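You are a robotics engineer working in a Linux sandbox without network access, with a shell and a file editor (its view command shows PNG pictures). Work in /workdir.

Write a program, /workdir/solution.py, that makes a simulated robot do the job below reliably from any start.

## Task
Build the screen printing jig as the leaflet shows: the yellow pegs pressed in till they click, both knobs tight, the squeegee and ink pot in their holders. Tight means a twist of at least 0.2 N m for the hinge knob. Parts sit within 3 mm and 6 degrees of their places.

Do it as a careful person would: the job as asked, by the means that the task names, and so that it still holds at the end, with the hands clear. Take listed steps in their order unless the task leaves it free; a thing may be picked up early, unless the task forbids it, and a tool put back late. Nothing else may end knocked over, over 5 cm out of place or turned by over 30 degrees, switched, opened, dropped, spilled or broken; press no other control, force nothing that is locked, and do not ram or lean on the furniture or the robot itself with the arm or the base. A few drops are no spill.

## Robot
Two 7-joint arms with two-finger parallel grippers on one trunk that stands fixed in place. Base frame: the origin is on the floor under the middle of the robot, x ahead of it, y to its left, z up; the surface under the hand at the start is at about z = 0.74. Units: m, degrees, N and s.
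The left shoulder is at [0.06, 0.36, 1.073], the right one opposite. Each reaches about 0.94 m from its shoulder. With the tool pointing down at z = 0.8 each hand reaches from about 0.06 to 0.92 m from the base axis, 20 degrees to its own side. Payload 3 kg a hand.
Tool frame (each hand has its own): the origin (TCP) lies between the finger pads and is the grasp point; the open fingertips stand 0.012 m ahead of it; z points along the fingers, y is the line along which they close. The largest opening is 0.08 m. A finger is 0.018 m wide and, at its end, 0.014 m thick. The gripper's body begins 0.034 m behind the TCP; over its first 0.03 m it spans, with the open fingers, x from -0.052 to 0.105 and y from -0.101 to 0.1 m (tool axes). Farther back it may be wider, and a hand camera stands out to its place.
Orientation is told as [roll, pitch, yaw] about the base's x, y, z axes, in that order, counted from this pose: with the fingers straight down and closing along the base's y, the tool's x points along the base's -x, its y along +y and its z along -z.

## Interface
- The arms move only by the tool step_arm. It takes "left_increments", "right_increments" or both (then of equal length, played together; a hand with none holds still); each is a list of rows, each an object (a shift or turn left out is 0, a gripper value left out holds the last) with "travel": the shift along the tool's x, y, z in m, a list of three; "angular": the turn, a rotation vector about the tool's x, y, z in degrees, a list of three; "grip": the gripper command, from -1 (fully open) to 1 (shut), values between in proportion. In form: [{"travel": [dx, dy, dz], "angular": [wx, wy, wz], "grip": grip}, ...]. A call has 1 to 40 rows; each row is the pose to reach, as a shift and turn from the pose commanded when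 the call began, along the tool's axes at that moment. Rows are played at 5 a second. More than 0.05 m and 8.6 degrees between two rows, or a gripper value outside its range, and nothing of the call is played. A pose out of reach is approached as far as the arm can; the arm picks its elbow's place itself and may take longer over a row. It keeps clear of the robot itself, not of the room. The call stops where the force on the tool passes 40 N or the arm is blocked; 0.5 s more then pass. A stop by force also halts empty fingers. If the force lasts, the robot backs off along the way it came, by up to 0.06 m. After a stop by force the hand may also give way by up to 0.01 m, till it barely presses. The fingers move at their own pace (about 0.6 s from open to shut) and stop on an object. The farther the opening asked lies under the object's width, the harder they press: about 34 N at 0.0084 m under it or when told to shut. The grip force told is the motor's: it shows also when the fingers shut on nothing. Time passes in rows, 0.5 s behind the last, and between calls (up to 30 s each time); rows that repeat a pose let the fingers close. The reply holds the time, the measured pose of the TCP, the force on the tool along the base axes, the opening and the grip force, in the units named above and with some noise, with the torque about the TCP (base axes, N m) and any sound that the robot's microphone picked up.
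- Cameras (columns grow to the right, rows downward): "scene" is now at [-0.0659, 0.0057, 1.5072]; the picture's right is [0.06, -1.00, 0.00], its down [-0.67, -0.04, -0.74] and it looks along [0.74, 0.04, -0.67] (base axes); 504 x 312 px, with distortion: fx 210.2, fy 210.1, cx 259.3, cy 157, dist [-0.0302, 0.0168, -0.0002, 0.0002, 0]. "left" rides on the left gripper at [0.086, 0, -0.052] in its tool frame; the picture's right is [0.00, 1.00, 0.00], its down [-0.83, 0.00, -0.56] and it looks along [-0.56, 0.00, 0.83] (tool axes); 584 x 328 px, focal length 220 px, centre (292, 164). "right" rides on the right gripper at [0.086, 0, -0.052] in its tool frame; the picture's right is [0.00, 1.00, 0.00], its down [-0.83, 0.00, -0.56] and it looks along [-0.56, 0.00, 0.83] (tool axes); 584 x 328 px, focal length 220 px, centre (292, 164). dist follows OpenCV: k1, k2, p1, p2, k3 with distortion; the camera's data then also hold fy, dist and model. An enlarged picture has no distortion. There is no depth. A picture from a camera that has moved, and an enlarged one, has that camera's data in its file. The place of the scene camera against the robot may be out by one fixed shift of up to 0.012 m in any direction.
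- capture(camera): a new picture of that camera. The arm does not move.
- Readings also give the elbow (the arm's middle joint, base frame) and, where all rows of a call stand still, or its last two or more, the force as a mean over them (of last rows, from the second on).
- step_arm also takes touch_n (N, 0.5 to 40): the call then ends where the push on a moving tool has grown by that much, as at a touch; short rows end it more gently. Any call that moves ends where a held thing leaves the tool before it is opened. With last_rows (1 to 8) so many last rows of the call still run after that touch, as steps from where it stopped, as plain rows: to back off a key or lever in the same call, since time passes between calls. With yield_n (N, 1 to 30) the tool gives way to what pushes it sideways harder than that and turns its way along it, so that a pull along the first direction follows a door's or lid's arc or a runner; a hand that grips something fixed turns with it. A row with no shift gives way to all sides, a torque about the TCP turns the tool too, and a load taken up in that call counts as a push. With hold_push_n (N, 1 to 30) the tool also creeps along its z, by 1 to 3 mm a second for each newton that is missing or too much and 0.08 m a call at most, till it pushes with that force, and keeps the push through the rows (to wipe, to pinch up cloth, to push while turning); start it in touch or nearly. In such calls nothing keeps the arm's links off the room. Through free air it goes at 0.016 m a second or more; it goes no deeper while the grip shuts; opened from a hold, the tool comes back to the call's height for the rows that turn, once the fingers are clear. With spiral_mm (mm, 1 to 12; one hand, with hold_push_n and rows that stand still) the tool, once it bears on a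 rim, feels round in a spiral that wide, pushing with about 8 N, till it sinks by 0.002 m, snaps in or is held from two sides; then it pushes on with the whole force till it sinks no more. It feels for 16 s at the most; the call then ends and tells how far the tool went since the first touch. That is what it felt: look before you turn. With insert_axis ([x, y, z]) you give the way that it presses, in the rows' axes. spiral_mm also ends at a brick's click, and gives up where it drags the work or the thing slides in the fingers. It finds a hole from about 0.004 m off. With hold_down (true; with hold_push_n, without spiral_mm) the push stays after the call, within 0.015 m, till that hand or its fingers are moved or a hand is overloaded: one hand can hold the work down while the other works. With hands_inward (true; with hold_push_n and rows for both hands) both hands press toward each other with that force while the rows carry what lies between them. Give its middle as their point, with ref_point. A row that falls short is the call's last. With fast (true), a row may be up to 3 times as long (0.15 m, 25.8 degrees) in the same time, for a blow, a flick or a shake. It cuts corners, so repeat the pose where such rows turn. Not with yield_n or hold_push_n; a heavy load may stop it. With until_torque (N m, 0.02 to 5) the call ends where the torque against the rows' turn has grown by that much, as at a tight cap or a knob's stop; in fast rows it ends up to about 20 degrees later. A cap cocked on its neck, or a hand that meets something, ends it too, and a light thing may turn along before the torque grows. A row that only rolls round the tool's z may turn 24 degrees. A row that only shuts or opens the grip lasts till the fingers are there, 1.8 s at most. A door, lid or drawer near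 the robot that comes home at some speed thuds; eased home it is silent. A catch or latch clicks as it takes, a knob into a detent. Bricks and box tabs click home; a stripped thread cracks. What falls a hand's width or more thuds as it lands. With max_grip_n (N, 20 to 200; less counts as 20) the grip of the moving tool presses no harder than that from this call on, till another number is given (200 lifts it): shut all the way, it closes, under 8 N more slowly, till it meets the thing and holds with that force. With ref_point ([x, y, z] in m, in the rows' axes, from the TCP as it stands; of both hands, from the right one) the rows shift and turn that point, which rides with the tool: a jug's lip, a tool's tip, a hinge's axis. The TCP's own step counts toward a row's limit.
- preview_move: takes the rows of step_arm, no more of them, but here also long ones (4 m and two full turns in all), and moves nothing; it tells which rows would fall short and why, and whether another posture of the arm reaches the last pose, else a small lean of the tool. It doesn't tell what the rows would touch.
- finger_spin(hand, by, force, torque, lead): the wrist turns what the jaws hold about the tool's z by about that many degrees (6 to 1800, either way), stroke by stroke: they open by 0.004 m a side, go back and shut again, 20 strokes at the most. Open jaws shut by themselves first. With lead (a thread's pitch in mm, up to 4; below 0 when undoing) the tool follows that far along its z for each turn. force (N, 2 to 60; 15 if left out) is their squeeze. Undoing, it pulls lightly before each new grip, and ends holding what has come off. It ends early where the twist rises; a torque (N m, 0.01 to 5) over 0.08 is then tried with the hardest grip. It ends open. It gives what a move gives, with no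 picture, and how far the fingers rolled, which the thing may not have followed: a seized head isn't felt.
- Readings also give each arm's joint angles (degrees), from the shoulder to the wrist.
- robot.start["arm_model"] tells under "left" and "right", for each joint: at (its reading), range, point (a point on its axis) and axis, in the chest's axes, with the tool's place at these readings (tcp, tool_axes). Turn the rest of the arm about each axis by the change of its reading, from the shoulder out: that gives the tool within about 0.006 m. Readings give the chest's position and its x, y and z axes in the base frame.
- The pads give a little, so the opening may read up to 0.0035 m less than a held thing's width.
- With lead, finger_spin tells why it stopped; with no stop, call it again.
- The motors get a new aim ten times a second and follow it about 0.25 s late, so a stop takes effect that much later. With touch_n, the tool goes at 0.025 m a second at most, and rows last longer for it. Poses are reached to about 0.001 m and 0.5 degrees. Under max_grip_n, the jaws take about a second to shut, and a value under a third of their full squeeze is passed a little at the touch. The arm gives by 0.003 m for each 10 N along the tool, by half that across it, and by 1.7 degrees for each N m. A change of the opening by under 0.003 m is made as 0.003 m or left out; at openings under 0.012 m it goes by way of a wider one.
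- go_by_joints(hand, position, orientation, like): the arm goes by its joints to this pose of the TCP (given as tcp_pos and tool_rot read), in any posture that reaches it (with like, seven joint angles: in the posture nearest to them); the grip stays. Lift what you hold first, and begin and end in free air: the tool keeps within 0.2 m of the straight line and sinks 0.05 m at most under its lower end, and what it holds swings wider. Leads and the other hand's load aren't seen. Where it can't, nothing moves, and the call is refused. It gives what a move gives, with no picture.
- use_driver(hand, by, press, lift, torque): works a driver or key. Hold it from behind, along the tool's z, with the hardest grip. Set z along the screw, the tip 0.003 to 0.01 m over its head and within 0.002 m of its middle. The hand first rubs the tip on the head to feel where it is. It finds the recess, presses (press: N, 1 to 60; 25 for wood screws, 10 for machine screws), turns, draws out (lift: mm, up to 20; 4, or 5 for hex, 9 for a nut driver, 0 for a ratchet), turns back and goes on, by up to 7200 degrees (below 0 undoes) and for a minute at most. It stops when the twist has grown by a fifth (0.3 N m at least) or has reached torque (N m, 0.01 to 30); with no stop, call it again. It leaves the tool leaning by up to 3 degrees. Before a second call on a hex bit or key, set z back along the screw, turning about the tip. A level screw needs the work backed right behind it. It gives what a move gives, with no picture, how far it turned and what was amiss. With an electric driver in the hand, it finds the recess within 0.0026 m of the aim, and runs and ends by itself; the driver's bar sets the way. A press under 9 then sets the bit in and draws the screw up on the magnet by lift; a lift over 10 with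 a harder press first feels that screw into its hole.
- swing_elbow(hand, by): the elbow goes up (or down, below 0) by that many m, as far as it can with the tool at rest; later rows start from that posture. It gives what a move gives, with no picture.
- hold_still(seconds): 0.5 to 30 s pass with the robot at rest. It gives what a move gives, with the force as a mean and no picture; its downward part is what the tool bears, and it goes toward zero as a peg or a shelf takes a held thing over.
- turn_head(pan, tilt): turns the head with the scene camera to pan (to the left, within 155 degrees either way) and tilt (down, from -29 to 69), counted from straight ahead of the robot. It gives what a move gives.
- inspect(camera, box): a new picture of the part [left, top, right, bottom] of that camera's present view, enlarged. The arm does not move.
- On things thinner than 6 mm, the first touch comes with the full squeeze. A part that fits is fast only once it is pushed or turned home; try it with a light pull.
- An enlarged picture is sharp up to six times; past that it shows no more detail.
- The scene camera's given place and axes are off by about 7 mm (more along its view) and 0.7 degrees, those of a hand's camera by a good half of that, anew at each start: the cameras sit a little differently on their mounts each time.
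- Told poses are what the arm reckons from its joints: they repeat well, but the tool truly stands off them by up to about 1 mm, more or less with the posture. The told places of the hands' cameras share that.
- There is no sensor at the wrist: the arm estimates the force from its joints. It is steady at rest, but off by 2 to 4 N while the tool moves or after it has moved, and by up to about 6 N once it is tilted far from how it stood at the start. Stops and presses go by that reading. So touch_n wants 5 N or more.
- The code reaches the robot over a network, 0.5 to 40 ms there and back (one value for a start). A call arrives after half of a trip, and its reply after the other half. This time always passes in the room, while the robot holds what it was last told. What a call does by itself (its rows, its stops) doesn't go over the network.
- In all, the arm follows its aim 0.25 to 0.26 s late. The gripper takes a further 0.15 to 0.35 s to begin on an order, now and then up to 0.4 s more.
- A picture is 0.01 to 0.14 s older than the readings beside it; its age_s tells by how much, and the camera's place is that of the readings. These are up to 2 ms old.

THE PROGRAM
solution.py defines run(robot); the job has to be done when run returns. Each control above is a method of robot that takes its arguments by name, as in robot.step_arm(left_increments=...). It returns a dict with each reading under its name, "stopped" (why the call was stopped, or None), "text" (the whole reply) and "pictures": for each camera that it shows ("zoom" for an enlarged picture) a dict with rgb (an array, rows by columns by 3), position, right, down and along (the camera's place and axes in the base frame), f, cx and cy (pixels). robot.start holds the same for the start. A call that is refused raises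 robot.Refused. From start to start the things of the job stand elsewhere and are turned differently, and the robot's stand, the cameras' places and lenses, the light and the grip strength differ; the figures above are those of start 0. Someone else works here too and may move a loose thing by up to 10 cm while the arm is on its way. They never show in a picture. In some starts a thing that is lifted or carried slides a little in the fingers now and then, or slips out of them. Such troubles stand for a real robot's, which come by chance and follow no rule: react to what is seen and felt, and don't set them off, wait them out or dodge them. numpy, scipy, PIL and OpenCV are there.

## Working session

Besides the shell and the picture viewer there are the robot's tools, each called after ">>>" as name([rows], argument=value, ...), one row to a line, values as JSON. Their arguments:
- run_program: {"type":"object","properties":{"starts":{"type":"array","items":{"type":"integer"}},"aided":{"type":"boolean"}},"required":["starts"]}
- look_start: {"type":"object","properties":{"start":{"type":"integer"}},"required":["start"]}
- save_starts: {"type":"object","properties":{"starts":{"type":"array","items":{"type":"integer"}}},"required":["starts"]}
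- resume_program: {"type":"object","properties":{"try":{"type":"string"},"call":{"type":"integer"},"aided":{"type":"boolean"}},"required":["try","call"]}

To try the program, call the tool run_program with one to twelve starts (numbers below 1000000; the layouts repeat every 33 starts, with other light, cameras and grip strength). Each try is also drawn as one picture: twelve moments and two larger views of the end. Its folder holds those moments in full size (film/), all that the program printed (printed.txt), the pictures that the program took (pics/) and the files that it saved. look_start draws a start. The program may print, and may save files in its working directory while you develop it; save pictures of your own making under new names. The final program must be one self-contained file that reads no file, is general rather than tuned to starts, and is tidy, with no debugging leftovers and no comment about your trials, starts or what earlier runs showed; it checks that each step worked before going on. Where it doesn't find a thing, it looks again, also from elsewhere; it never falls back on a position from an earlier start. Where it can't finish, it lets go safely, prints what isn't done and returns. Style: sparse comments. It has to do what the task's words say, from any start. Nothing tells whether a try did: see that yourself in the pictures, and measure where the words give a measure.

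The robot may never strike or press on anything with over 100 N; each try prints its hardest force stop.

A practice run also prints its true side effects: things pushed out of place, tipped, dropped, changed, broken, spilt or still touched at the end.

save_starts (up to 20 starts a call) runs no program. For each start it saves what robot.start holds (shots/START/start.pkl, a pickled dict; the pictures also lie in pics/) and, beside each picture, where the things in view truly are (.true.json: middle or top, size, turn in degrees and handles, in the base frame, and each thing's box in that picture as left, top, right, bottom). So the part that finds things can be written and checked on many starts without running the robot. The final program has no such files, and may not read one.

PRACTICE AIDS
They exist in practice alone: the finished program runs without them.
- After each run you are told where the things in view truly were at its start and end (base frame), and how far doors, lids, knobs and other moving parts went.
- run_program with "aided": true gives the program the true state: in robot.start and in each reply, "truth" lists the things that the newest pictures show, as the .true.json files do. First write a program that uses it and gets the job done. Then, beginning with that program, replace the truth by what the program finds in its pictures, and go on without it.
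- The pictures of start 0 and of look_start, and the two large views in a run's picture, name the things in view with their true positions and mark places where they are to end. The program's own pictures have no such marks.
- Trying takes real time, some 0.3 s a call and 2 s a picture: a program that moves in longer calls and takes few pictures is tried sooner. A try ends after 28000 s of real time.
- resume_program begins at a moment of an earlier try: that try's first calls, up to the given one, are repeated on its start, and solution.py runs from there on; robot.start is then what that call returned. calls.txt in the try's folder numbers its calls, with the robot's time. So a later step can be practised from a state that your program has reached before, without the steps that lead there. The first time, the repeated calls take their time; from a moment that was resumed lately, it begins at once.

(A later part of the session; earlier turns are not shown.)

```bash
cd /workdir; cat src/30_arm.py; sed -n 1,12p runs/038_start63/calls.txt; ls runs/038_start63/pics | sed -n '1,6p;400,424p'
```

```text
# ---------------------------------------------------------------- arms

DOWN = np.diag([-1.0, 1.0, -1.0])
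LENS = np.array([0.086, 0, -0.052])
GAZE = unit([-0.43, 0, 0.9])  # middle of the part of a hand camera's view that the fingers leave free
ARM_LENGTH = 0.712
SAG, DRIFT = 0.3 * MM, 0.11 * MM  # how far a newton from below takes the tool up, and away from the shoulder


def tool_axes(yaw, lean=(0, 0)):
    """Fingers down, leant by a level rotation vector, then turned by yaw (degrees)."""
    return turn(Z, yaw) @ from_rotvec([*lean, 0]) @ DOWN


def tool_yaw(R):
    return np.degrees(np.arctan2(-R[..., 1, 0] - R[..., 0, 1], R[..., 1, 1] - R[..., 0, 0]))


class Link:
    """The robot and its latest readings."""

    def __init__(self, robot):
        self.robot, self.state = robot, dict(robot.start)

    def call(self, name, **arguments):
        try:
            reply = getattr(self.robot, name)(**arguments)
        except self.robot.Refused as refusal:
            raise Setback(f"{name} was refused: {refusal}")
        self.state.update(reply)
        return reply


class Load:
    """A part in the fingers: its kind, its pose in the tool's frame and the opening that it reads."""

    def __init__(self, kind, pose, width):
        self.kind, self.pose, self.width = kind, pose, width
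        self.origin = None  # where the tool picked it up


class Arm:
    def __init__(self, link, side):
        self.link, self.side = link, side
        self.sign = 1 if side == "left" else -1
        self.shoulder = np.array(link.state["chest position"]) + [0.06, 0.36 * self.sign, 0]
        self.rest = np.array([0.46, 0.52 * self.sign, 1.02])
        self.aim, self.load = self.pose, None
        self.hindered = self.fell_short = False
        picture = link.robot.start["pictures"][side]
        self.mount = self.pose.inv() @ camera_pose(picture)
        self.focal, self.centre = picture["f"], np.array([picture["cx"], picture["cy"]])
        self.frame = np.array(picture["rgb"].shape[1::-1])
        self.lens_error, self.balance = Pose(), np.ones(3)

    def read(self, name):
        return np.array(self.link.state[f"{self.side}_{name}"], float)

    @property
    def pose(self):
        R = Rotation.from_euler("xyz", self.read("tool_rot"), degrees=True).as_matrix()
        return Pose(self.read("tcp_pos"), R @ DOWN)

    @property
    def width(self):
        return float(self.read("grip_width"))

    @property
    def held(self):
        return Thing(self.load.kind, self.pose @ self.load.pose)

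    @property
    def holding(self):
        return bool(self.load) and self.width > self.load.width - 4 * MM

    @property
    def winding(self):
        """How far the elbow has wandered from straight up."""
        joints = self.read("joint angles")
        return max(abs(joints[2]), abs(wrap(joints[0] + self.bearing(self.aim.p))))

    def stretch(self, pose):
        """Distance from the shoulder to the wrist."""
        z = pose.R[..., 2]
        d = pose.p - 0.207 * z - self.shoulder
        along = (d * z).sum(-1)
        across = np.sqrt(np.maximum((d * d).sum(-1) - along ** 2, 0))
        return np.hypot(along, across - 0.088)

    def bearing(self, p):
        return heading(p - self.shoulder)

    def twist(self, pose):
        """How far the last joint is from the middle of its range."""
        return wrap(tool_yaw(pose.R) - self.bearing(pose.p) + 45 * self.sign)

    def effort(self, poses, steepest=47):
        """How awkward tool poses are: 0 for an easy one, infinite for one that can't be had."""
        tilt, stretch, twist = angle(poses.R[..., 2], -Z), self.stretch(poses), np.abs(self.twist(poses))
        cost = (tilt / 32) ** 2 + 1.5 * ramp(stretch, 0.68, ARM_LENGTH) ** 2 + 0.7 * ramp(twist, 110, 155) + twist / 2000
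        return np.where((tilt < steepest) & (stretch < ARM_LENGTH - 0.003) & (twist < 155), cost, np.inf)

    def within_reach(self, pose, length=ARM_LENGTH):
        inward = unit((self.shoulder - pose.p) * [1, 1, 0])
        for _ in range(4):
            pose = pose.moved(inward * max(self.stretch(pose) - length, 0))
        return pose

    def upright_at(self, point):
        """A tool pose with the wrist in the middle of its range, leant outward only as far as the reach demands."""
        tool = Pose(point, tool_axes(self.bearing(point) - 45 * self.sign))
        poses = [tool.turned(turn(np.cross(point - self.shoulder, Z), lean), point) for lean in np.arange(0, 6, 0.5)]
        return next((pose for pose in poses if self.stretch(pose) < ARM_LENGTH - 0.008), poses[-1])

    def path(self, poses, step, swing=7.5):
        """Poses in small steps through the given ones, turning the way the wrist allows."""
        def coordinates(pose):
            yaw = tool_yaw(pose.R)
            lean = rotvec(turn(Z, -yaw) @ pose.R @ DOWN)[:2]
            return np.r_[pose.p, self.twist(pose) + self.bearing(pose.p) - 45 * self.sign, lean]

        out = []
        for a, b in zip(poses, poses[1:]):
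            length = max(self.stretch(a), self.stretch(b), ARM_LENGTH)
            start = coordinates(a)
            d = coordinates(b) - start
            n = int(np.ceil(max(norm(d[:3]) / step, norm(d[3:]) / swing, 1e-3)))
            for c in start + np.outer(np.arange(1, n + 1) / n, d):
                out.append(self.within_reach(Pose(c[:3], tool_axes(c[3], c[4:])), length))
        return out

    def rows(self, poses):
        rows, last = [], np.zeros(3)
        for pose in poses:
            change = self.aim.inv() @ pose
            v = rotvec(change.R)
            last = min((v, v - 360 * unit(v)), key=lambda w: norm(w - last))
            rows.append({"travel": change.p.tolist(), "angular": last.tolist()})
        return rows

    def step(self, rows, **options):
        """Plays rows, and keeps the reckoned aim near what the arm reads."""
        start = self.pose.p
        reply = self.link.call("step_arm", **{self.side + "_increments": rows}, **options)
        self.fell_short = "out of reach" in reply["text"]
        self.hindered = bool(reply["stopped"]) or self.fell_short
        pose = self.pose
        if self.hindered or "hold_push_n" in options:
            self.aim = pose
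        else:
            trust = ramp(norm(pose.p - start), 0, 0.04)
            self.aim = Pose(self.aim.p + trust * (pose.p - self.aim.p),
                            from_rotvec(0.6 * trust * rotvec(pose.R @ self.aim.R.T)) @ self.aim.R)
        return reply

    def check_load(self):
        if self.load and not self.holding:
            raise Setback(f"the {self.load.kind.name} slipped out")

    def follow(self, poses, opening=None, **options):
        """Plays the poses as rows. Returns whether the tool got through unhindered."""
        while poses:
            turns = [norm(rotvec(self.aim.R.T @ pose.R)) for pose in poses[:40]]
            count = next((i for i, t in enumerate(turns) if t > 165), len(turns))
            part, poses = poses[:count], poses[count:]
            rows = self.rows(part)
            if opening is not None:
                rows[0]["grip"] = 1 - 2 * opening / WIDE_OPEN
            self.aim = part[-1]
            reply = self.step(rows, **options)
            if self.load and "left the tool" in reply["text"]:
                self.set_jaws(0)
            self.check_load()
            if self.hindered:
                return False
        return True

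    def move(self, *targets, step=0.04, **options):
        poses = self.path([self.aim, *targets], step)
        return self.follow(poses + poses[-1:], **options)

    def feel(self, target, step=2 * MM, touch=7):
        """Goes slowly towards a pose till something is in the way. Returns whether nothing was."""
        return self.move(target, step=step, touch_n=touch)

    def rise(self, height, step=0.012):
        return self.move(self.within_reach(self.aim.raised(height)), step=step)

    def press(self, force, floor=0.0, pace=2 * MM):
        """Pushes straight down till a snap, a force or a height. Returns whether something snapped in."""
        start, inward = self.pose, unit((self.shoulder - self.aim.p) * (1, 1, 0))
        told, aside, snapped = start.p, np.zeros(3), False
        for count in range(30):
            load, at = self.read("ft_force"), self.pose.p
            if snapped or load[2] > force or at[2] < floor or count and self.hindered:
                break
            aside += 0.5 * SAG * beyond(load * (1, 1, 0), 3) - 0.4 * beyond((at - start.p) * (1, 1, 0), 0.7 * MM)
            down = min(np.clip(SAG * (force + 2 - load[2]), MM, pace), at[2] - floor + MM)
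            goal = np.r_[start.p[:2], told[2] - down] + aside + inward * DRIFT * (max(load[2], 0) + 2)
            snapped = "snap" in self.step([{"travel": ((goal - told) @ start.R).tolist()}])["text"]
            told = self.pose.p if self.hindered else goal
        self.step([{"travel": ((self.pose.p - told) @ start.R).tolist()}])
        self.aim = self.pose
        self.check_load()
        return snapped

    def grope(self):
        """Feels round for a hole that the load has just missed. Returns whether it snapped in."""
        reply = self.step([{}] * 12, hold_push_n=8, spiral_mm=3.5, insert_axis=(-self.aim.R[2]).tolist())
        self.check_load()
        return "snap" in reply["text"]

    def unwind(self):
        """Goes by the joints to an easy posture at its place of rest."""
        self.link.call("go_by_joints", hand=self.side, position=self.rest.tolist(), orientation=[0, 0, 0],
                       like=[-self.bearing(self.rest), -15, 0, 143, 0, 52, -self.bearing(self.rest)])
        self.aim = self.pose
        self.check_load()

    def set_jaws(self, opening):
        self.step([{"grip": 1 - 2 * min(opening, WIDE_OPEN) / WIDE_OPEN}])

    def can_reach(self, *targets):
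        poses = self.path([self.aim, *targets], 0.2, 25)
        rows = self.rows(poses)
        return "fall short" not in self.link.call("preview_move", **{self.side + "_increments": rows})["text"]

    def vantage(self, point, distance, side_on, slant):
        """A tool pose that shows the point from a side, at a slant from the vertical (degrees)."""
        R = tool_axes(self.bearing(point) - self.sign * side_on, (0, angle(GAZE, Z) - slant))
        return self.within_reach(Pose(point - R @ (LENS + distance * GAZE), R), ARM_LENGTH - 0.01)

    def look(self, points, tiles=1, margin=0.0):
        """An enlarged view that frames the points, pieced together from tiles by tiles pictures."""
        seen = (self.pose @ self.mount @ self.lens_error).inv() @ points
        pixels = self.centre + self.focal * seen[:, :2] / np.maximum(seen[:, 2:], 0.01)
        border = self.focal * margin / np.maximum(seen[:, 2:], 0.03)
        low, high = np.clip([(pixels - border).min(0), (pixels + border).max(0)], 0, self.frame)
        size = self.frame * np.clip(((high - low) / self.frame).max(), tiles / 5, 1)
        corner = np.clip((low + high - size) / 2, 0, self.frame - size)
        corners = [[corner + size * (i, j) / tiles for i in range(tiles)] for j in range(tiles)]
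        return View([[self.link.call("inspect", camera=self.side, box=[*c, *(c + size / tiles)])["pictures"]["zoom"]
                      for c in row] for row in corners], self)
1 2.6 s step_arm
2 3.7 s go_by_joints
3 6.5 s step_arm
4 6.5 s capture
5 10.8 s step_arm
6 10.8 s inspect
7 13.7 s step_arm
8 13.7 s inspect
9 16.6 s step_arm
10 16.7 s inspect
11 20.0 s step_arm
12 20.0 s inspect
000_left.json
000_left.png
000_right.json
000_right.png
000_scene.json
000_scene.png
744_zoom.png
746_zoom.json
746_zoom.png
748_zoom.json
748_zoom.png
755_zoom.json
755_zoom.png
756_zoom.json
756_zoom.png
764_zoom.json
764_zoom.png
765_zoom.json
765_zoom.png
772_zoom.json
772_zoom.png
774_zoom.json
774_zoom.png
775_zoom.json
775_zoom.png
776_zoom.json
776_zoom.png
777_zoom.json
777_zoom.png
778_zoom.json
778_zoom.png
```

```bash
cd /workdir; cat src/50_bench.py
```

```text
# ---------------------------------------------------------------- knowing the bench

class Bench:
    """The arms, and what they have seen on the table."""

    def __init__(self, robot):
        self.link = Link(robot)
        self.arms = [Arm(self.link, "right"), Arm(self.link, "left")]
        self.table, self.base = 0.74, None
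        self.trays, self.furniture, self.loose, self.mishaps = {}, [], [], []
        self.mounted = {}  # seat: the part's kind and its pose on the base
        self.last_seen = {}  # kind: where a part that is missing was last
        self.dead_ends, self.laid_aside = [], []  # where parts could not be grasped; the kinds that were in their way
        self.detours = 0  # times in a row that a part had to be set down
        self.clicked, self.pressed, self.tight = False, set(), set()

    @property
    def centre(self):
        return np.mean([tray.pose.p for tray in self.trays.values()], axis=0)

    def other(self, arm):
        return self.arms[arm is self.arms[0]]

    def nearer(self, point):
        return min(self.arms, key=lambda arm: norm(point - arm.shoulder))

    def jig(self, without=None):
        parts = [Thing(kind, self.base.pose @ pose) for seat, (kind, pose) in self.mounted.items() if seat is not without]
        return [self.base] * bool(self.base) + parts

    def things(self, *without):
        return [thing for thing in self.jig() + list(self.trays.values()) + self.loose if thing not in without]

    def relief(self, *without):
        return Relief([thing for thing in self.things() + self.furniture if thing not in without], self.table, self.mishaps)

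    def park(self, arm):
        if norm(arm.aim.p - arm.rest) > 0.02:
            self.travel(arm, Pose(arm.rest, DOWN), alone=False)
        if arm.winding > 20:
            arm.unwind()

    def route(self, arm, target, opening):
        """Poses that take a hand over everything to a target, or to the nearest free pose above it."""
        relief = self.relief()
        points = np.vstack([BODY_POINTS, finger_points(round(max(arm.width, opening or 0), 3), 0),
                            arm.load.pose @ arm.load.kind.skin if arm.load else np.zeros((0, 3))])
        low = min(arm.aim.p[2], target.p[2])
        level = stack(arm.path([pose.raised(low - pose.p[2]) for pose in (arm.aim, target)], 0.01))
        cruise = low + max(0.022 - relief.clearance(level, points, 12).min(), 0)
        target = target.raised(max(0.008 - relief.clearance(stack([target]), points, 6)[0], 0))
        corners = [arm.within_reach(pose.raised(cruise - pose.p[2])) for pose in (arm.aim, target) if pose.p[2] < cruise - 0.002]
        return arm.path([arm.aim, *[corner for corner in corners for _ in range(2)], target, target], 0.035)

    def travel(self, arm, target, opening=None, alone=True):
        if alone:
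            self.park(self.other(arm))
        if arm.follow(self.route(arm, target, opening), opening):
            return
        if arm.fell_short:
            arm.rise(max(self.table + 0.25 - arm.aim.p[2], 0.01), 0.03)
            if arm.aim.p[2] > self.table + 0.15:
                arm.unwind()
                if arm.follow(self.route(arm, target, opening), opening):
                    return
        raise Setback(f"the {arm.side} arm was stopped on its way")

    def view_from(self, arm, point, radius, distance, side_on, slant, tiles=1):
        self.travel(arm, arm.vantage(point, distance, side_on, slant), WIDE_OPEN)
        return arm.look(point + circle(radius), tiles)

    def spot_base(self):
        """Roughly where the head camera sees the base."""
        for pan, tilt in ((None, None), (0, 45), (20, 45), (-20, 45), (0, 60)):
            if pan is not None:
                self.link.call("turn_head", pan=pan, tilt=tilt)
            picture = self.link.call("capture", camera="scene")["pictures"]["scene"]
            hue, saturation, value = cv2.split(cv2.cvtColor(picture["rgb"] / np.float32(255), cv2.COLOR_RGB2HSV))
            v, u = np.nonzero((np.abs(hue - COLOURS[TEAL][0]) < 24) & (saturation > 0.43) & (value > 0.2))
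            eye = camera_pose(picture)
            rays = np.c_[u - picture["cx"], v - picture["cy"], np.full(len(u), picture["f"])] @ eye.R.T
            points = eye.p + rays * (self.table + BASE_HEIGHT - eye.p[2]) / np.minimum(rays[:, 2:], -1)
            points = points[(np.abs(points[:, :2] - (0.7, 0)) < (0.3, 0.5)).all(1)]
            if len(points) > 300:
                return np.median(points, axis=0)
        raise Setback("the base is not to be seen")

    def find_base(self, swing):
        """Finds the base with both hand cameras, and calibrates them on it."""
        for arm in self.arms:
            self.park(arm)
        middle, views, felt = self.spot_base(), [], []
        for arm in self.arms:
            own = [self.view_from(arm, middle, 0.19, 0.27, side_on + swing, slant)
                   for side_on, slant in ((-70, 28), (0, 48), (70, 18), (165, 2))]
            arm.balance, views = balance(own), views + own
        tries = (find([view], BASE, 1, self.table + 0.003, lambda p: norm(p - middle) < 0.08, []) for view in views[2:])
        self.base = next((found[0] for found in tries if found), None)
        if not self.base:
            raise Setback("the base is not recognised")
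        self.base.pose = calibrate(views, self.base.pose, 20)
        for arm in self.arms[::-1]:
            felt += self.feel_base(arm)
        if felt:
            self.base.pose = calibrate(views, self.base.pose.raised(np.mean(felt) - self.base.pose.p[2]), 0.1)
        self.table = self.base.pose.p[2] - BASE_HEIGHT

    def feel_base(self, arm):
        """The height of the base's top by touch, if that is near what was seen."""
        spot = self.base.pose @ np.array([-0.02, 0, FINGER_LENGTH])
        tools = stack([Pose(spot, R) for R in turn(Z, np.arange(0, 360, 15)) @ DOWN])
        cost = arm.effort(tools) + self.relief().crowding(tools.raised(0.003), 0, (0,))
        if np.isinf(cost.min()):
            return []
        tool = tools[cost.argmin()]
        self.travel(arm, tool.raised(0.03), 0)
        touched = arm.feel(tool.raised(0.005), 4 * MM) and not arm.feel(tool.raised(-0.006), 0.6 * MM)
        height = arm.pose.p[2] - FINGER_LENGTH
        arm.rise(0.04)
        return [height] if touched and abs(height - self.base.pose.p[2]) < 0.004 else []

    def survey(self, arm, swing):
        """Looks over a hand's tray and what lies on and around it."""
        side = arm.side
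        level = self.base.pose.p[2] - BASE_HEIGHT + TRAY_HEIGHT
        guess = self.trays[side].pose if side in self.trays else flat(*self.base.pose.p[:2] + (0.01, 0.295 * arm.sign), level)
        aim = guess.p + (0.03, 0.02 * arm.sign, 0)
        views = [self.view_from(arm, aim, 0.24, 0.4, side_on + swing, slant, 2) for side_on, slant in ((170, 10), (55, 20), (-60, 22))]
        tray = locate(views, TRAYS[side], guess, spread_of((15, 15, 0.5), 0.1, 4), self.jig())
        if tray.score < 0.3:
            found = find(views, TRAYS[side], 1, self.table, lambda p: norm(p - guess.p) < 0.15, [])
            if not found:
                raise Setback(f"the {side} tray is not recognised")
            tray = found[0]
        self.trays[side] = Thing(tray.kind, flat(*tray.pose.p[:2], level, heading(tray.pose.R[:, 0])))
        if side == "left" and not self.furniture:
            rim = locate(views, BIN_RIM, flat(*guess.p[:2] + (0, 0.175), self.table + 0.06), spread_of((0.1, 10, 0.5), 0.01, 1))
            behind = flat(tray.pose.p[0] + 0.16, self.base.pose.p[1], self.table)
            self.furniture = [Thing(BIN, rim.pose), Thing(BEHIND_TRAYS, behind)]
        return views, aim

    def stock_up(self, arm, swing):
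        views, aim = self.survey(arm, swing)
        self.review(views, aim, 0.3)
        known = [thing.kind for thing in self.loose if self.side_of(thing) == arm.side]
        for kind in dict.fromkeys(STOCK[arm.side]):
            self.gather(views, kind, aim, 0.31, STOCK[arm.side].count(kind) - known.count(kind))

    def side_of(self, thing):
        return "left" if thing.middle[1] > self.base.pose.p[1] else "right"

    def missing(self, kind):
        here = [thing.kind for thing in self.things()] + [arm.load.kind for arm in self.arms if arm.load]
        return len(STEPS[kind]) - here.count(kind)

    def gather(self, views, kind, centre, radius, most=3, levels=None):
        """Adds the parts of a kind that are missing, where the views show them near a point."""
        def allowed(points):
            return (norm((points - centre)[:, :2]) < radius) & (points[:, 0] < back)

        back, found = max(tray.corners[:, 0].max() for tray in self.trays.values()) + 0.02, []
        for level in levels or [self.table + TRAY_HEIGHT]:
            count = min(self.missing(kind), most - len(found))
            if count > 0:
                new = find(views, kind, count, level, allowed, self.things())
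                self.loose, found = self.loose + new, found + new
        if found and not self.missing(kind):
            self.last_seen.pop(kind, None)

    def review(self, views, centre, radius):
        """Checks the loose parts near a point against new views, and looks for those that have gone."""
        gone = []
        for thing in [thing for thing in self.loose if norm(thing.middle - centre) < radius]:
            others = self.things(thing)
            if sum(s.share for s in sightings(views, thing.kind, thing.pose, others)) > 0.8:
                seen = refine(views, thing.kind, thing.pose, spread_of(1.5, 2, 3), others)
                if seen.score < 0.35:
                    self.loose.remove(thing)
                    self.last_seen[thing.kind] = thing.middle
                    gone.append(thing.kind)
        for kind in gone:
            self.gather(views, kind, centre, radius + 0.1, 1)

    def levels(self, point):
        """The heights that a part near a point may rest at."""
        levels = [self.table + TRAY_HEIGHT]
        if np.abs(self.base.pose.inv() @ point)[:2].max() < 0.16:
            levels += [self.base.pose.p[2] + 0.01 * k for k in range(1 + 2 * bool(self.mounted))][::2]
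        return levels

    def examine(self, thing):
        """Looks closely from two sides, or from four if in doubt. Returns the part as it now lies, if it is still about."""
        def wrist_turn(side_on):
            return abs(arm.twist(arm.vantage(middle, 0.2, side_on, 25)) - arm.twist(arm.aim))

        arm, middle, kind, views = self.nearer(thing.middle), thing.middle, thing.kind, []
        if arm.winding > 50:
            self.park(arm)
        for side_ons, slant in (((-50, 50), 40 if kind is SQUEEGEE else 25), ((0, 110), 38)):
            for side_on in sorted(side_ons, key=wrist_turn):
                views.append(self.view_from(arm, middle, kind.radius + 0.045, 0.17 + kind.radius * 0.7, side_on, slant))
            found = find(views, kind, 1, thing.corners[:, 2].min(), lambda p: norm((p - middle)[:, :2]) < 0.05,
                         self.things(thing), [thing.pose])
            if found and found[0].score > 0.57 and not thing.tries:
                break
        self.loose.remove(thing)
        self.loose += found
        self.review(views, middle, kind.radius + 0.07)
        if not found or found[0] not in self.loose:
            return None
        found[0].tries = thing.tries
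        return self.at_rest(views, found[0])

    def at_rest(self, views, thing):
        """Makes a fit more exact where the part seems to lie flat on something known."""
        def gaps(pose):
            points = pose @ kind.skin
            return points[:, 2].min() - relief.height(points[points[:, 2] < points[:, 2].min() + MM])

        kind, up, face, relief = thing.kind, thing.pose.R[2], thing.face, self.relief(thing)
        top = thing.pose @ (kind.middle + face * np.ptp(kind.corners @ face) / 2)
        pose = thing.pose.turned(align(thing.pose.R @ face, Z), top)
        gap = gaps(pose).min()
        pose, doubt = (pose.raised(-gap), 0.3) if abs(gap) < 2.5 * MM else (pose, 3)
        level = refine(views, kind, pose, spread_of((3, 3, doubt), 0.3, 5), self.things(thing))
        sunk = ramp(np.median(gaps(thing.pose)), -MM, -3 * MM)
        if angle(up, face) < 25 and level.evidence > (0.93 - 0.25 * sunk) * thing.evidence:
            thing.pose, thing.score = level.pose, min(thing.score, level.score)
        return thing

    def search(self, kind, near=None):
        """Looks for a missing part: around a point first, then over the trays, the base and the rest of the table."""
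        def sweep(point, swing):
            arm = self.nearer(point)
            point = np.r_[point[:2], self.table]
            views = [self.view_from(arm, point, 0.2, 0.33, side_on + swing, slant, 2) for side_on, slant in ((150, 10), (40, 24))]
            self.review(views, point, 0.2)
            self.gather(views, kind, point, 0.24, 1, self.levels(point))

        spots = self.centre + grid((-0.06, 0.16), (-0.5, -0.25, 0, 0.3), 0)
        spots = [near] * (near is not None) + sorted(spots, key=lambda spot: norm(spot - (self.centre if near is None else near)))
        wanted = self.missing(kind) - 1
        for swing in (0, -90):
            for spot in spots:
                if self.missing(kind) > wanted:
                    sweep(spot, swing)
        if self.missing(kind) > wanted:
            raise Setback(f"a {kind.name} is nowhere to be seen")

    def follow_base(self, views, others=()):
        """Brings the base's pose up to date."""
        def hiding(pose):
            return [Thing(kind, pose @ own) for kind, own in self.mounted.values()] + self.loose + list(others)

        def fit(pose):
            return refine(views, BASE, pose, spread_of((3, 3, 0.1), 0.02, 2), hiding(pose))

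        before = self.base.pose
        if sum(s.share for s in sightings(views, BASE, before, hiding(before))) < 0.3:
            return
        seen = fit(before)
        for shift, spin, doubt in ((8, 4, 0.6), (40, 12, 0.45)):
            if seen.score < doubt:
                moved = fit(locate(views, BASE, before, spread_of((shift, shift, 0.1), 0.02, spin), hiding(before)).pose)
                seen = moved if moved.score > seen.score + 0.05 else seen
        if seen.score < 0.4:
            raise Setback("the base is not where it was")
        self.base.pose = flat(*seen.pose.p[:2], before.p[2], heading(seen.pose.R[:, 0]))

    def look_at_base(self, arm):
        views = [self.view_from(arm, self.base.pose.p, 0.19, 0.28, 60, 18)]
        try:
            self.follow_base(views)
        except Setback:
            self.park(arm)
            middle = self.spot_base()
            views = [self.view_from(arm, middle, 0.22, 0.33, side_on, 15) for side_on in (150, 40)]
            for found in find(views, BASE, 1, self.table + 0.003, lambda p: norm(p - middle) < 0.1, []):
                self.base.pose = flat(*found.pose.p[:2], self.base.pose.p[2], heading(found.pose.R[:, 0]))
            self.follow_base(views)

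    def look_in_hand(self, arm, views, others=()):
        """Brings the held part's pose in the fingers up to date."""
        kind, tool, expected = arm.load.kind, arm.pose, arm.held.pose
        if sum(s.share for s in sightings(views, kind, expected, others)) < 0.3:
            return

        def spread(shift, slide, swing):
            modes = spread_of((shift, 0.4, shift), 0.7, 0.7, tool.R)
            modes[4] = swing * np.r_[np.radians(np.cross(tool.R[:, 1], expected @ kind.middle - tool.p)), tool.R[:, 1]]
            return np.linalg.cholesky(modes.T @ modes + np.diag([0, 0, slide * MM, 0, 0, 0]) ** 2).T

        def between_pads(pose):
            return (np.abs((tool.inv() @ pose @ kind.skin)[:, ::2] - (0, PAD_MIDDLE)) < PAD_HALF).all(1).any()

        seen = refine(views, kind, expected, spread(0.4, 1.5, 1.5), others)
        for doubt, slip in ((0.85, spread(1.5, 4, 1.5)), (0.62, spread(2, 5, 10)), (0.48, spread(5, 8, 30))):
            if seen.score < doubt:
                slipped = locate(views, kind, expected, slip, others)
                better = slipped.evidence > 1.15 * seen.evidence + 1 and slipped.score > max(seen.score + 0.05, 0.5)
                if better and between_pads(slipped.pose):
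                    seen = slipped
        if seen.score < 0.3:
            raise Setback(f"the {kind.name} is not seen in the fingers")
        arm.load.pose = tool.inv() @ seen.pose
```

```bash
cd /workdir; cat src/20_vision.py
```

```text
# ---------------------------------------------------------------- pictures

def camera_pose(picture):
    axes = np.c_[picture["right"], picture["down"], picture["along"]]
    return Pose(picture["position"], Rotation.from_matrix(axes).as_matrix())


def stitch(tiles):
    """One picture, with its focal length and centre, from a grid of parts that were each exposed on their own."""
    first = tiles[0][0]
    f, centre = first["f"], np.array([first["cx"], first["cy"]])
    h, w = first["rgb"].shape[:2]
    whole = np.zeros((h * len(tiles), w * len(tiles), 3), np.float32)
    for j, row in enumerate(tiles):
        for i, tile in enumerate(row):
            k = tile["f"] / f
            shift = [tile["cx"], tile["cy"]] + k * ([i * w, j * h] - centre)
            part = cv2.warpAffine(np.float32(tile["rgb"]), np.c_[k * np.eye(2), shift], (w, h),
                                  flags=cv2.WARP_INVERSE_MAP | cv2.INTER_LINEAR, borderMode=cv2.BORDER_REPLICATE)
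            rows, columns = slice(j * h, j * h + h), slice(i * w, i * w + w)
            seams = [(whole[rows, i * w - 1], part[:, 0])] * (i > 0) + [(whole[j * h - 1, columns], part[0])] * (j > 0)
            gain = np.median(np.vstack([(a + 1) / (b + 1) for a, b in seams]), axis=0) if seams else 1
            whole[rows, columns] = part * gain
    return whole, f, centre


def sample(image, pixels):
    """Values of an image at pixels (rows by columns by 2), 0 outside it."""
    pixels = np.clip(pixels, -9, 9999).astype(np.float32)
    return cv2.remap(image, pixels[..., 0], pixels[..., 1], cv2.INTER_LINEAR)


class View:
    """A picture of a hand camera."""

    def __init__(self, tiles, arm):
        rgb, self.f, self.centre = stitch(tiles)
        self.rgb = np.uint8(np.clip(rgb * (125 / np.median(rgb[::4, ::4].mean(2))) ** 0.5, 0, 255))
        self.size = np.array(rgb.shape[1::-1])
        self.arm, self.told = arm, camera_pose(tiles[0][0])
        self.fingers = Thing(fingers(round(arm.width, 4)), arm.pose)
        self.lab = cv2.GaussianBlur(cv2.cvtColor(self.rgb / np.float32(255), cv2.COLOR_RGB2Lab), (0, 0), 0.8)
        self.cache = {}

    @property
    def pose(self):
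        return self.told @ self.arm.lens_error

    def project(self, points):
        seen = (points - self.pose.p) @ self.pose.R
        return self.centre + self.f * seen[..., :2] / np.maximum(seen[..., 2:], 0.005)

    def ground(self, pixels, z):
        """The points at height z that the pixels show."""
        rays = np.c_[(pixels - self.centre) / self.f, np.ones(len(pixels))] @ self.pose.R.T
        return self.pose.p + rays * (z - self.pose.p[2]) / np.minimum(rays[:, 2:], -0.01)

    def scale(self, point):
        """Pixels to the metre at a point."""
        return self.f / max((point - self.pose.p) @ self.pose.R[:, 2], 0.03)

    def shows(self, points, others=()):
        pixels = self.project(points)
        seen = ((pixels > 3) & (pixels < self.size - 4)).all(1)
        for other in (self.fingers, *others):
            back = other.pose.inv()
            seen[seen] = ~other.kind.shape.hides(back @ points[seen], back @ self.pose.p, 0.8 * MM * (other is self.fingers))
        return seen

    def directions(self, blur):
        """Edge direction (as a doubled angle) and strength, spread over about `blur` pixels, and the map's stride."""
        level = int(np.clip(round(np.log2(max(blur, 1))), 0, 5))
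        if level not in self.cache:
            stride = 2 ** max(level - 1, 0)
            if level == 0:
                gx, gy = (cv2.Sobel(self.lab, -1, *order, scale=1 / 8) for order in ((1, 0), (0, 1)))
                xx, yy, xy = (gx * gx).sum(2), (gy * gy).sum(2), (gx * gy).sum(2)
                field = np.dstack([xx - yy, 2 * xy]) / (xx + yy + 3)[..., None]
            else:
                field = cv2.GaussianBlur(self.directions(1)[0], (0, 0), 0.8 * 2 ** level)[::stride, ::stride]
                field = field * np.float32(max(1, 0.45 * 2 ** level))
                field /= np.maximum(norm(field), 1)[..., None]
            self.cache[level] = np.ascontiguousarray(field), stride
        return self.cache[level]

    def colour(self, colour):
        """How well each pixel fits a colour, 0 to 255."""
        if ("colour", colour) not in self.cache:
            if "hsv" not in self.cache:
                rgb = cv2.GaussianBlur(self.rgb, (0, 0), 1) * np.float32(self.arm.balance / 255)
                self.cache["hsv"] = np.float16(cv2.cvtColor(rgb, cv2.COLOR_RGB2HSV))
            hue, saturation, value = np.float32(self.cache["hsv"]).transpose(2, 0, 1)
            middle, spread, saturations, values = COLOURS[colour]
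            fit = ramp(np.abs(wrap(hue - middle)), 1.5 * spread, spread)
            for level, (low, high) in ((saturation, saturations), (value, values)):
                fit *= ramp(level, low - 0.08, low) * ramp(level, high + 0.08, high)
            self.cache["colour", colour] = np.uint8(255 * fit)
        return self.cache["colour", colour]


COLOURS = {  # hue, its spread, range of saturation, range of value
    YELLOW: (50, 6, (0.6, 1), (0.35, 2)),
    RED: (0, 8, (0.6, 1), (0.25, 2)),
    ORANGE: (23, 6, (0.58, 1), (0.4, 2)),
    BRASS: (40, 4, (0.62, 1), (0.18, 2)),
    STEEL: (0, 180, (0, 0.14), (0.3, 2)),
    BLACK: (0, 180, (0, 0.3), (0, 0.3)),
    DARK: (0, 180, (0, 1), (0, 0.33)),
    WHITE: (0, 180, (0, 0.14), (0.72, 2)),
    BLUE: (222, 16, (0.45, 1), (0.15, 2)),
    GREEN: (130, 22, (0.4, 1), (0.12, 2)),
    PURPLE: (268, 16, (0.35, 1), (0.2, 2)),
    TEAL: (184, 12, (0.5, 1), (0.2, 2)),
    WOOD: (33, 6, (0.28, 0.58), (0.3, 2)),
}


class Sighting:
    """The edge points and coloured spots of a thing that one view shows."""

    def __init__(self, view, kind, pose, others=(), most=None, whole=False):
        self.view = view
        eye = pose.inv() @ view.pose.p
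        points, tangents, weights = kind.shape.outline(eye, most)
        spots, colours = kind.shape.patches(eye, pose.R[2])
        seen = np.ones(len(points) + len(spots), bool) if whole else view.shows(pose @ np.vstack([points, spots]), others)
        edge, spot = seen[:len(points)], seen[len(points):]
        self.points, self.tangents, self.weights = points[edge], tangents[edge], weights[edge]
        self.spots, self.colours = spots[spot], colours[spot]
        self.share = self.weights.sum() / max(weights.sum(), 1e-9)

    def trace(self, pose):
        """The edge points' pixels and their unit normals."""
        pixels = self.view.project(pose @ self.points)
        along = unit(self.view.project(pose @ (self.points + 1e-4 * self.tangents)) - pixels)
        return pixels, along[..., ::-1] * (-1, 1)

    def edge_score(self, pixels, normals, blur):
        field, stride = self.view.directions(blur)
        found = sample(field, pixels / stride)
        x, y = normals[..., 0], normals[..., 1]
        return (found[..., 0] * (x * x - y * y) + found[..., 1] * 2 * x * y) @ self.weights / self.weights.sum()

    def colour_score(self, pixels):
        shares = [sample(self.view.colour(colour), pixels[:, self.colours == colour]).mean(1) / 255
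                  for colour in set(self.colours)]
        return np.mean(shares, axis=0) if shares else np.full(len(pixels), 0.5)

    def match(self, pose, reach):
        """The picture's edges within reach (pixels) of the outline: pixels, normals and weights."""
        pixels, normals = self.trace(pose)
        steps = np.arange(-np.ceil(reach) - 2, np.ceil(reach) + 3)
        line = pixels[:, None] + steps[:, None] * normals[:, None]
        along = normals[:, None, ::-1] * (-1.5, 1.5)
        profile = sum(sample(self.view.lab, np.clip(line + k * along, 0, self.view.size - 1)) for k in (-1, 0, 1)) / 3
        slope = norm(profile[:, 2:] - profile[:, :-2])
        before, here, after, steps = slope[:, :-2], slope[:, 1:-1], slope[:, 2:], steps[2:-2]
        merit = np.sqrt(here) * (here >= np.maximum(before, after)) * np.exp(-(steps / reach) ** 2)
        best = np.arange(len(merit)), merit.argmax(1)
        bend = np.minimum(before[best] - 2 * here[best] + after[best], -1e-6)
        offset = steps[best[1]] + np.clip((before[best] - after[best]) / (2 * bend), -0.5, 0.5)
        return pixels + offset[:, None] * normals, normals, self.weights * ramp(here[best], 1.5, 6) * (merit[best] > 0)


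def sightings(views, kind, pose, others, most=None):
    middle = pose @ kind.middle
    near = [other for other in others if norm(other.middle - middle) < other.kind.radius + kind.radius + 0.03]
    seen = [Sighting(view, kind, pose, near, most) for view in views]
    return [s for s in seen if len(s.points) >= 8 and s.share > 0.15]


def jiggle(views, kind, pose, spread, tolerance, others=(), rounds=5):
    """Random search for the pose that suits the views best. The spread is a 6 by 6 matrix (m, degrees)."""
    random = np.random.default_rng(0)
    seen = sightings(views, kind, pose, others, 150)
    if not seen:
        return pose
    middle, mean, root = pose @ kind.middle, np.zeros(6), spread
    inverse = np.linalg.pinv(spread)
    for _ in range(rounds):
        steps = np.vstack([mean, mean + random.standard_normal((200, 6)) @ root])
        poses = pose.turned(from_rotvec(steps[:, 3:]), middle).moved(steps[:, :3])
        score = -0.002 * ((steps @ inverse) ** 2).sum(1)
        for s in seen:
            edges = s.edge_score(*s.trace(poses), tolerance * s.view.scale(middle))
            score += (edges + 0.5 * s.colour_score(s.view.project(poses @ s.spots))) * s.share / len(seen)
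        order = np.argsort(-score)
        elite = steps[order[:16]]
        root = np.linalg.cholesky(np.cov(elite.T) + 0.15 * root.T @ root + 1e-14 * np.eye(6)).T
        mean = elite[:8].mean(0)
    return poses[order[0]]


def spread_of(shift, tilt, spin, axes=np.eye(3)):
    """A spread of shifts (mm) and turns (degrees) along the given axes."""
    spread = np.zeros((6, 6))
    spread[:3, :3] = (axes * np.multiply(shift, MM)).T
    spread[3:, 3:] = (axes * [*np.broadcast_to(tilt, 2), spin]).T
    return spread


def adjust(kind, pose, matches, expected, spread, softness, arms=()):
    """Least squares fit of the pose, and of the given arms' camera errors, to matched edges."""
    middle = pose @ kind.middle
    count = 6 + 6 * len(arms) + 3 * len(matches)
    prior, offset = np.zeros((count, count)), np.zeros(count)
    prior[:6, :6] = np.linalg.inv(spread.T @ spread)
    offset[:6] = np.r_[middle - expected @ kind.middle, rotvec(pose.R @ expected.R.T)]
    for i, arm in enumerate(arms):
        own = slice(6 + 6 * i, 12 + 6 * i)
        prior[own, own] = np.diag(np.repeat([4 * MM, 0.5], 3) ** -2.0)
        offset[own] = np.r_[arm.lens_error.p, rotvec(arm.lens_error.R)]
    blocks = []
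    for i, (sighting, (pixels, normals, weights)) in enumerate(matches):
        view, points = sighting.view, pose @ sighting.points
        seen = view.pose.inv() @ points
        slope = np.c_[normals, -(normals * seen[:, :2]).sum(1) / seen[:, 2]] * view.f / seen[:, 2:]
        world = slope @ view.pose.R.T
        J = np.zeros((len(points), count))
        J[:, :6] = np.c_[world, np.radians(np.cross(points - middle, world))]
        if view.arm in arms:
            J[:, 6 + 6 * arms.index(view.arm):][:, :6] = -np.c_[slope, np.radians(np.cross(seen, slope))]
        # Each view may be out a little, most of all in its distance.
        own = slice(count - 3 * i - 3, count - 3 * i)
        ray = middle - view.pose.p
        J[:, own] = world
        prior[own, own] = np.linalg.inv((0.5 * MM) ** 2 * np.eye(3) + np.outer(ray, ray) * (0.2 * MM / kind.radius) ** 2)
        soft = max(softness * view.scale(middle), 0.6)
        blocks.append((J, ((view.project(points) - pixels) * normals).sum(1), weights / soft ** 2, np.full(len(J), soft)))
    J, error, weights, soft = (np.concatenate(column) for column in zip(*blocks))
    step = np.zeros(count)
    for k in range(8):
        w = weights / (1 + ((error + J @ step) / soft / (1 + 3 * (k == 0))) ** 2)
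        step = -np.linalg.solve(J.T @ (J * w[:, None]) + prior, J.T @ (w * error) + prior @ offset)
    for i, arm in enumerate(arms):
        arm.lens_error = arm.lens_error @ Pose(step[6 + 6 * i:9 + 6 * i], from_rotvec(step[9 + 6 * i:12 + 6 * i]))
    return pose.turned(from_rotvec(step[3:6]), middle).moved(step[:3])


def refine(views, kind, pose, spread, others=(), expected=None, reaches=(2.5, 1.5, 1.0)):
    """The thing whose outline lies on the views' edges, starting from a pose."""
    expected = pose if expected is None else expected
    for reach in np.multiply(reaches, MM):
        matches = [(s, s.match(pose, max(reach * s.view.scale(pose @ kind.middle), 1.5)))
                   for s in sightings(views, kind, pose, others)]
        if matches:
            pose = adjust(kind, pose, matches, expected, spread, 0.3 * reach)
    return rate(views, kind, pose, others)


def spill(view, kind, pose):
    """How much of a vivid kind's colour shows right around its outline."""
    vivid = kind.colours & {YELLOW, RED, ORANGE, GREEN}
    if not vivid:
        return 0.0
    scale = view.scale(pose @ kind.middle) * MM
    corner = view.project(pose @ kind.corners).min(0) - 6 * scale
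    cells = np.ones((int(2 * kind.radius / MM + 14) * 2,) * 2, np.uint8)
    for hull in kind.shape.hulls():
        cv2.fillConvexPoly(cells, cv2.convexHull(np.int32(2 * (view.project(pose @ hull) - corner) / scale)), 0)
    away = cv2.distanceTransform(cells, cv2.DIST_L2, 3) / 2
    ring = np.argwhere((away > 2) & (away < 4))[:, ::-1] * scale / 2 + corner
    return sample(view.colour(min(vivid)), ring[None]).mean() / 255 if len(ring) else 0.0


def hollowness(seen, pose):
    """How much of a wooden top looks dark in most of several sightings, as the slot of an empty stand does."""
    shares = []
    for s in seen:
        spots = pose @ s.spots[s.colours == WOOD]
        if len(spots):
            top = spots[spots[:, 2] > spots[:, 2].max() - 4 * MM]
            shares.append(sample(s.view.colour(DARK), s.view.project(top)[None]).mean() / 255)
    return np.quantile(shares, 0.5, method="lower") if len(shares) > 1 else 0.0


def rate(views, kind, pose, others=()):
    """A thing at the pose, with how well (score, 0 to 1) and by how many edges (evidence) the views bear it out."""
    scores, shares, evidence = [], [], 0.0
    seen = sightings(views, kind, pose, others)
    hollow = hollowness(seen, pose) if kind is SQUEEGEE else 0.0
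    for s in seen:
        slack = max(0.6 * MM * s.view.scale(pose @ kind.middle), 1.0)
        pixels, normals, weights = s.match(pose, 2.5 * slack)
        error = ((pixels - s.trace(pose)[0]) * normals).sum(1) / slack
        shifts = grid(*[np.linspace(-1.2, 1.2, 5)] * 2, 0)[:, :2]
        near = (weights / (1 + (error - shifts @ normals.T) ** 4)).sum(1).max() / s.weights.sum()
        colours = s.colour_score(s.view.project(pose @ s.spots)[None])[0]
        scores.append(near * (0.4 + 0.6 * colours) * (1 - min(3 * spill(s.view, kind, pose) + 4 * hollow, 0.5)))
        shares.append(s.share)
        evidence += (scores[-1] - 0.35) * s.weights.sum()
    return Thing(kind, pose, np.dot(scores, shares) / max(sum(shares), 0.3), evidence)


def guesses(view, kind, level, allowed):
    """Likely poses of a kind that lies at about the given height, the best first."""
    stride = max(int(kind.tolerance * view.scale(view.ground(view.size[None] / 2, level)[0])), 1)
    gate = np.max([view.colour(colour)[::stride, ::stride] for colour in kind.colours], axis=0)
    pixels = np.argwhere(cv2.blur(gate, (5, 5)) > 90)[:, ::-1] * stride
    if kind.radius < 0.05:
        field = view.directions(1)[0]
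        busy = cv2.blur(norm(field[::2, ::2]), (6 * stride, 6 * stride))
        pixels = pixels[busy[pixels[:, 1] // 2, pixels[:, 0] // 2] > 0.05]
    spots = view.ground(pixels, level)
    pixels, spots = pixels[allowed(spots)], spots[allowed(spots)]
    cells = np.floor(spots[:, :2] / max(0.08, 2 * kind.radius)) @ (1000, 1)
    found = []
    for cell in np.unique(cells):
        here = pixels[cells == cell][:8000]
        for lie in kind.lies if len(here) > 5 else ():
            period = kind.period if abs(lie[2, 2]) > 0.5 else 360 if kind.period == 0 or kind is SQUEEGEE else 180
            yaws = np.arange(0, max(period, 1), 15 if kind.radius < 0.03 else 7.5 if kind.radius < 0.1 else 5)
            height = level - ((kind.corners - kind.middle) @ lie[2]).min()
            centre = view.ground(here.mean(0)[None], height)[0]
            shifts = (here - here.mean(0))[:, None]
            scores, turns = np.zeros((len(yaws), len(here))), turn(Z, yaws) @ lie
            for score, R in zip(scores, turns):
                pose = Pose(centre - R @ kind.middle, R)
                s = Sighting(view, kind, pose, most=120, whole=True)
                if len(s.points):
                    outline, normals = s.trace(pose)
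                    colours = s.colour_score(view.project(pose @ s.spots) + shifts)
                    score[:] = s.edge_score(outline + shifts, normals, stride) * (0.3 + 0.7 * colours)
            for _ in range(5):
                j, i = np.unravel_index(scores.argmax(), scores.shape)
                if scores[j, i] > 0.1:
                    middle = view.ground(here[i:i + 1], height)[0]
                    found.append((scores[j, i], Pose(middle - turns[j] @ kind.middle, turns[j])))
                scores[np.ix_(np.abs(wrap(yaws - yaws[j], max(period, 1))) < 50, norm(here - here[i]) < 8 * stride)] = 0
    return [pose for _, pose in sorted(found, key=lambda f: -f[0])]


def settle(views, first, kind, pose, others):
    """Turns a guess from the first view into a fitted thing."""
    tolerance = kind.tolerance
    ray = unit(pose @ kind.middle - first.pose.p)
    spread = spread_of(tolerance / MM, 8 if kind.radius < 0.08 else 2, 5)
    spread[2, :3] = 7 * MM * ray
    pose = jiggle(views, kind, pose, spread, 1.5 * tolerance, others)
    pose = jiggle(views, kind, pose, spread * 0.4, 0.6 * tolerance, others)
    return refine(views, kind, pose, spread_of(5, 10, 10), others)


def locate(views, kind, pose, spread, others=()):
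    """The thing that the views show within a spread of a pose."""
    tolerance = max(np.abs(spread[:3]).max() / 2, 1.5 * MM)
    rough = jiggle(views, kind, pose, spread, tolerance, others)
    rough = jiggle(views, kind, rough, spread * 0.3, tolerance * 0.3, others)
    return refine(views, kind, rough, spread, others, pose)


def find(views, kind, count, level, allowed, others, hints=()):
    """Up to count things of a kind that the views show, apart from the others."""
    def apart(pose, things):
        return all(thing.kind.shape.holds(thing.pose.inv() @ (pose @ kind.core), -MM).mean() < 0.25 for thing in things)

    def best():
        chosen = []
        for thing in sorted(tried, key=lambda t: -t.evidence):
            low = thing.corners[:, 2].min() - level
            if len(chosen) < count and thing.score > 0.48 and -0.02 < low < 0.03 and apart(thing.pose, others + chosen):
                chosen.append(thing)
        return chosen

    def sure():
        return [thing for thing in best() if thing.score > 0.7]

    tried = [refine(views, kind, hint, spread_of(5, 10, 10), others) for hint in hints]
    parts = [thing for thing in others if thing.kind in PARTS]
    for view in views:
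        budget = 5 + 2 * count
        for guess in guesses(view, kind, level, allowed) if len(sure()) < count else ():
            if budget and (len(sure()) < count or budget > 3) and apart(guess, parts + sure()):
                budget -= 1
                tried.append(settle(views, view, kind, guess, others))
    for thing in best():
        for roll in kind.twins:
            twin = thing.pose.turned(turn(thing.pose.R[:, 0], roll), thing.middle)
            tried.append(refine(views, kind, twin, spread_of(5, 10, 10), others))
    return best()


def balance(views):
    """Gains that make the views' greys grey."""
    pixels = np.float32(np.vstack([view.rgb[::4, ::4].reshape(-1, 3) for view in views]))
    top = pixels.max(1)
    greys = pixels[(pixels.min(1) > 0.7 * top) & (top > 60) & (top < 220)]
    return 1 / np.median(greys / greys.mean(1, keepdims=True), axis=0)


def calibrate(views, pose, doubt):
    """Finds the base, whose height is known within the doubt (mm), and how each hand camera sits on its mount."""
    arms = list({view.arm.side: view.arm for view in views}.values())
    matches = []
    for view in views:
        own = jiggle([view], BASE, pose, spread_of(5, 0.5, 1.5), 4 * MM)
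        own = jiggle([view], BASE, own, spread_of(2, 0.5, 0.5), 1.5 * MM)
        own = refine([view], BASE, own, spread_of(5, 1, 2))
        if own.score > 0.4:
            matches += [(s, s.match(own.pose, 2)) for s in sightings([view], BASE, own.pose, ())]
    if any(sum(s.view.arm is arm for s, _ in matches) < 3 for arm in arms):
        raise Setback("the base is not seen well enough")
    level = flat(*pose.p, heading(pose.R[:, 0]))
    for softness in (5, 2, 0.5, 0.3):
        pose = adjust(BASE, pose, matches, level, spread_of((20, 20, doubt), 0.05, 5), softness * MM, arms)
    return pose
```

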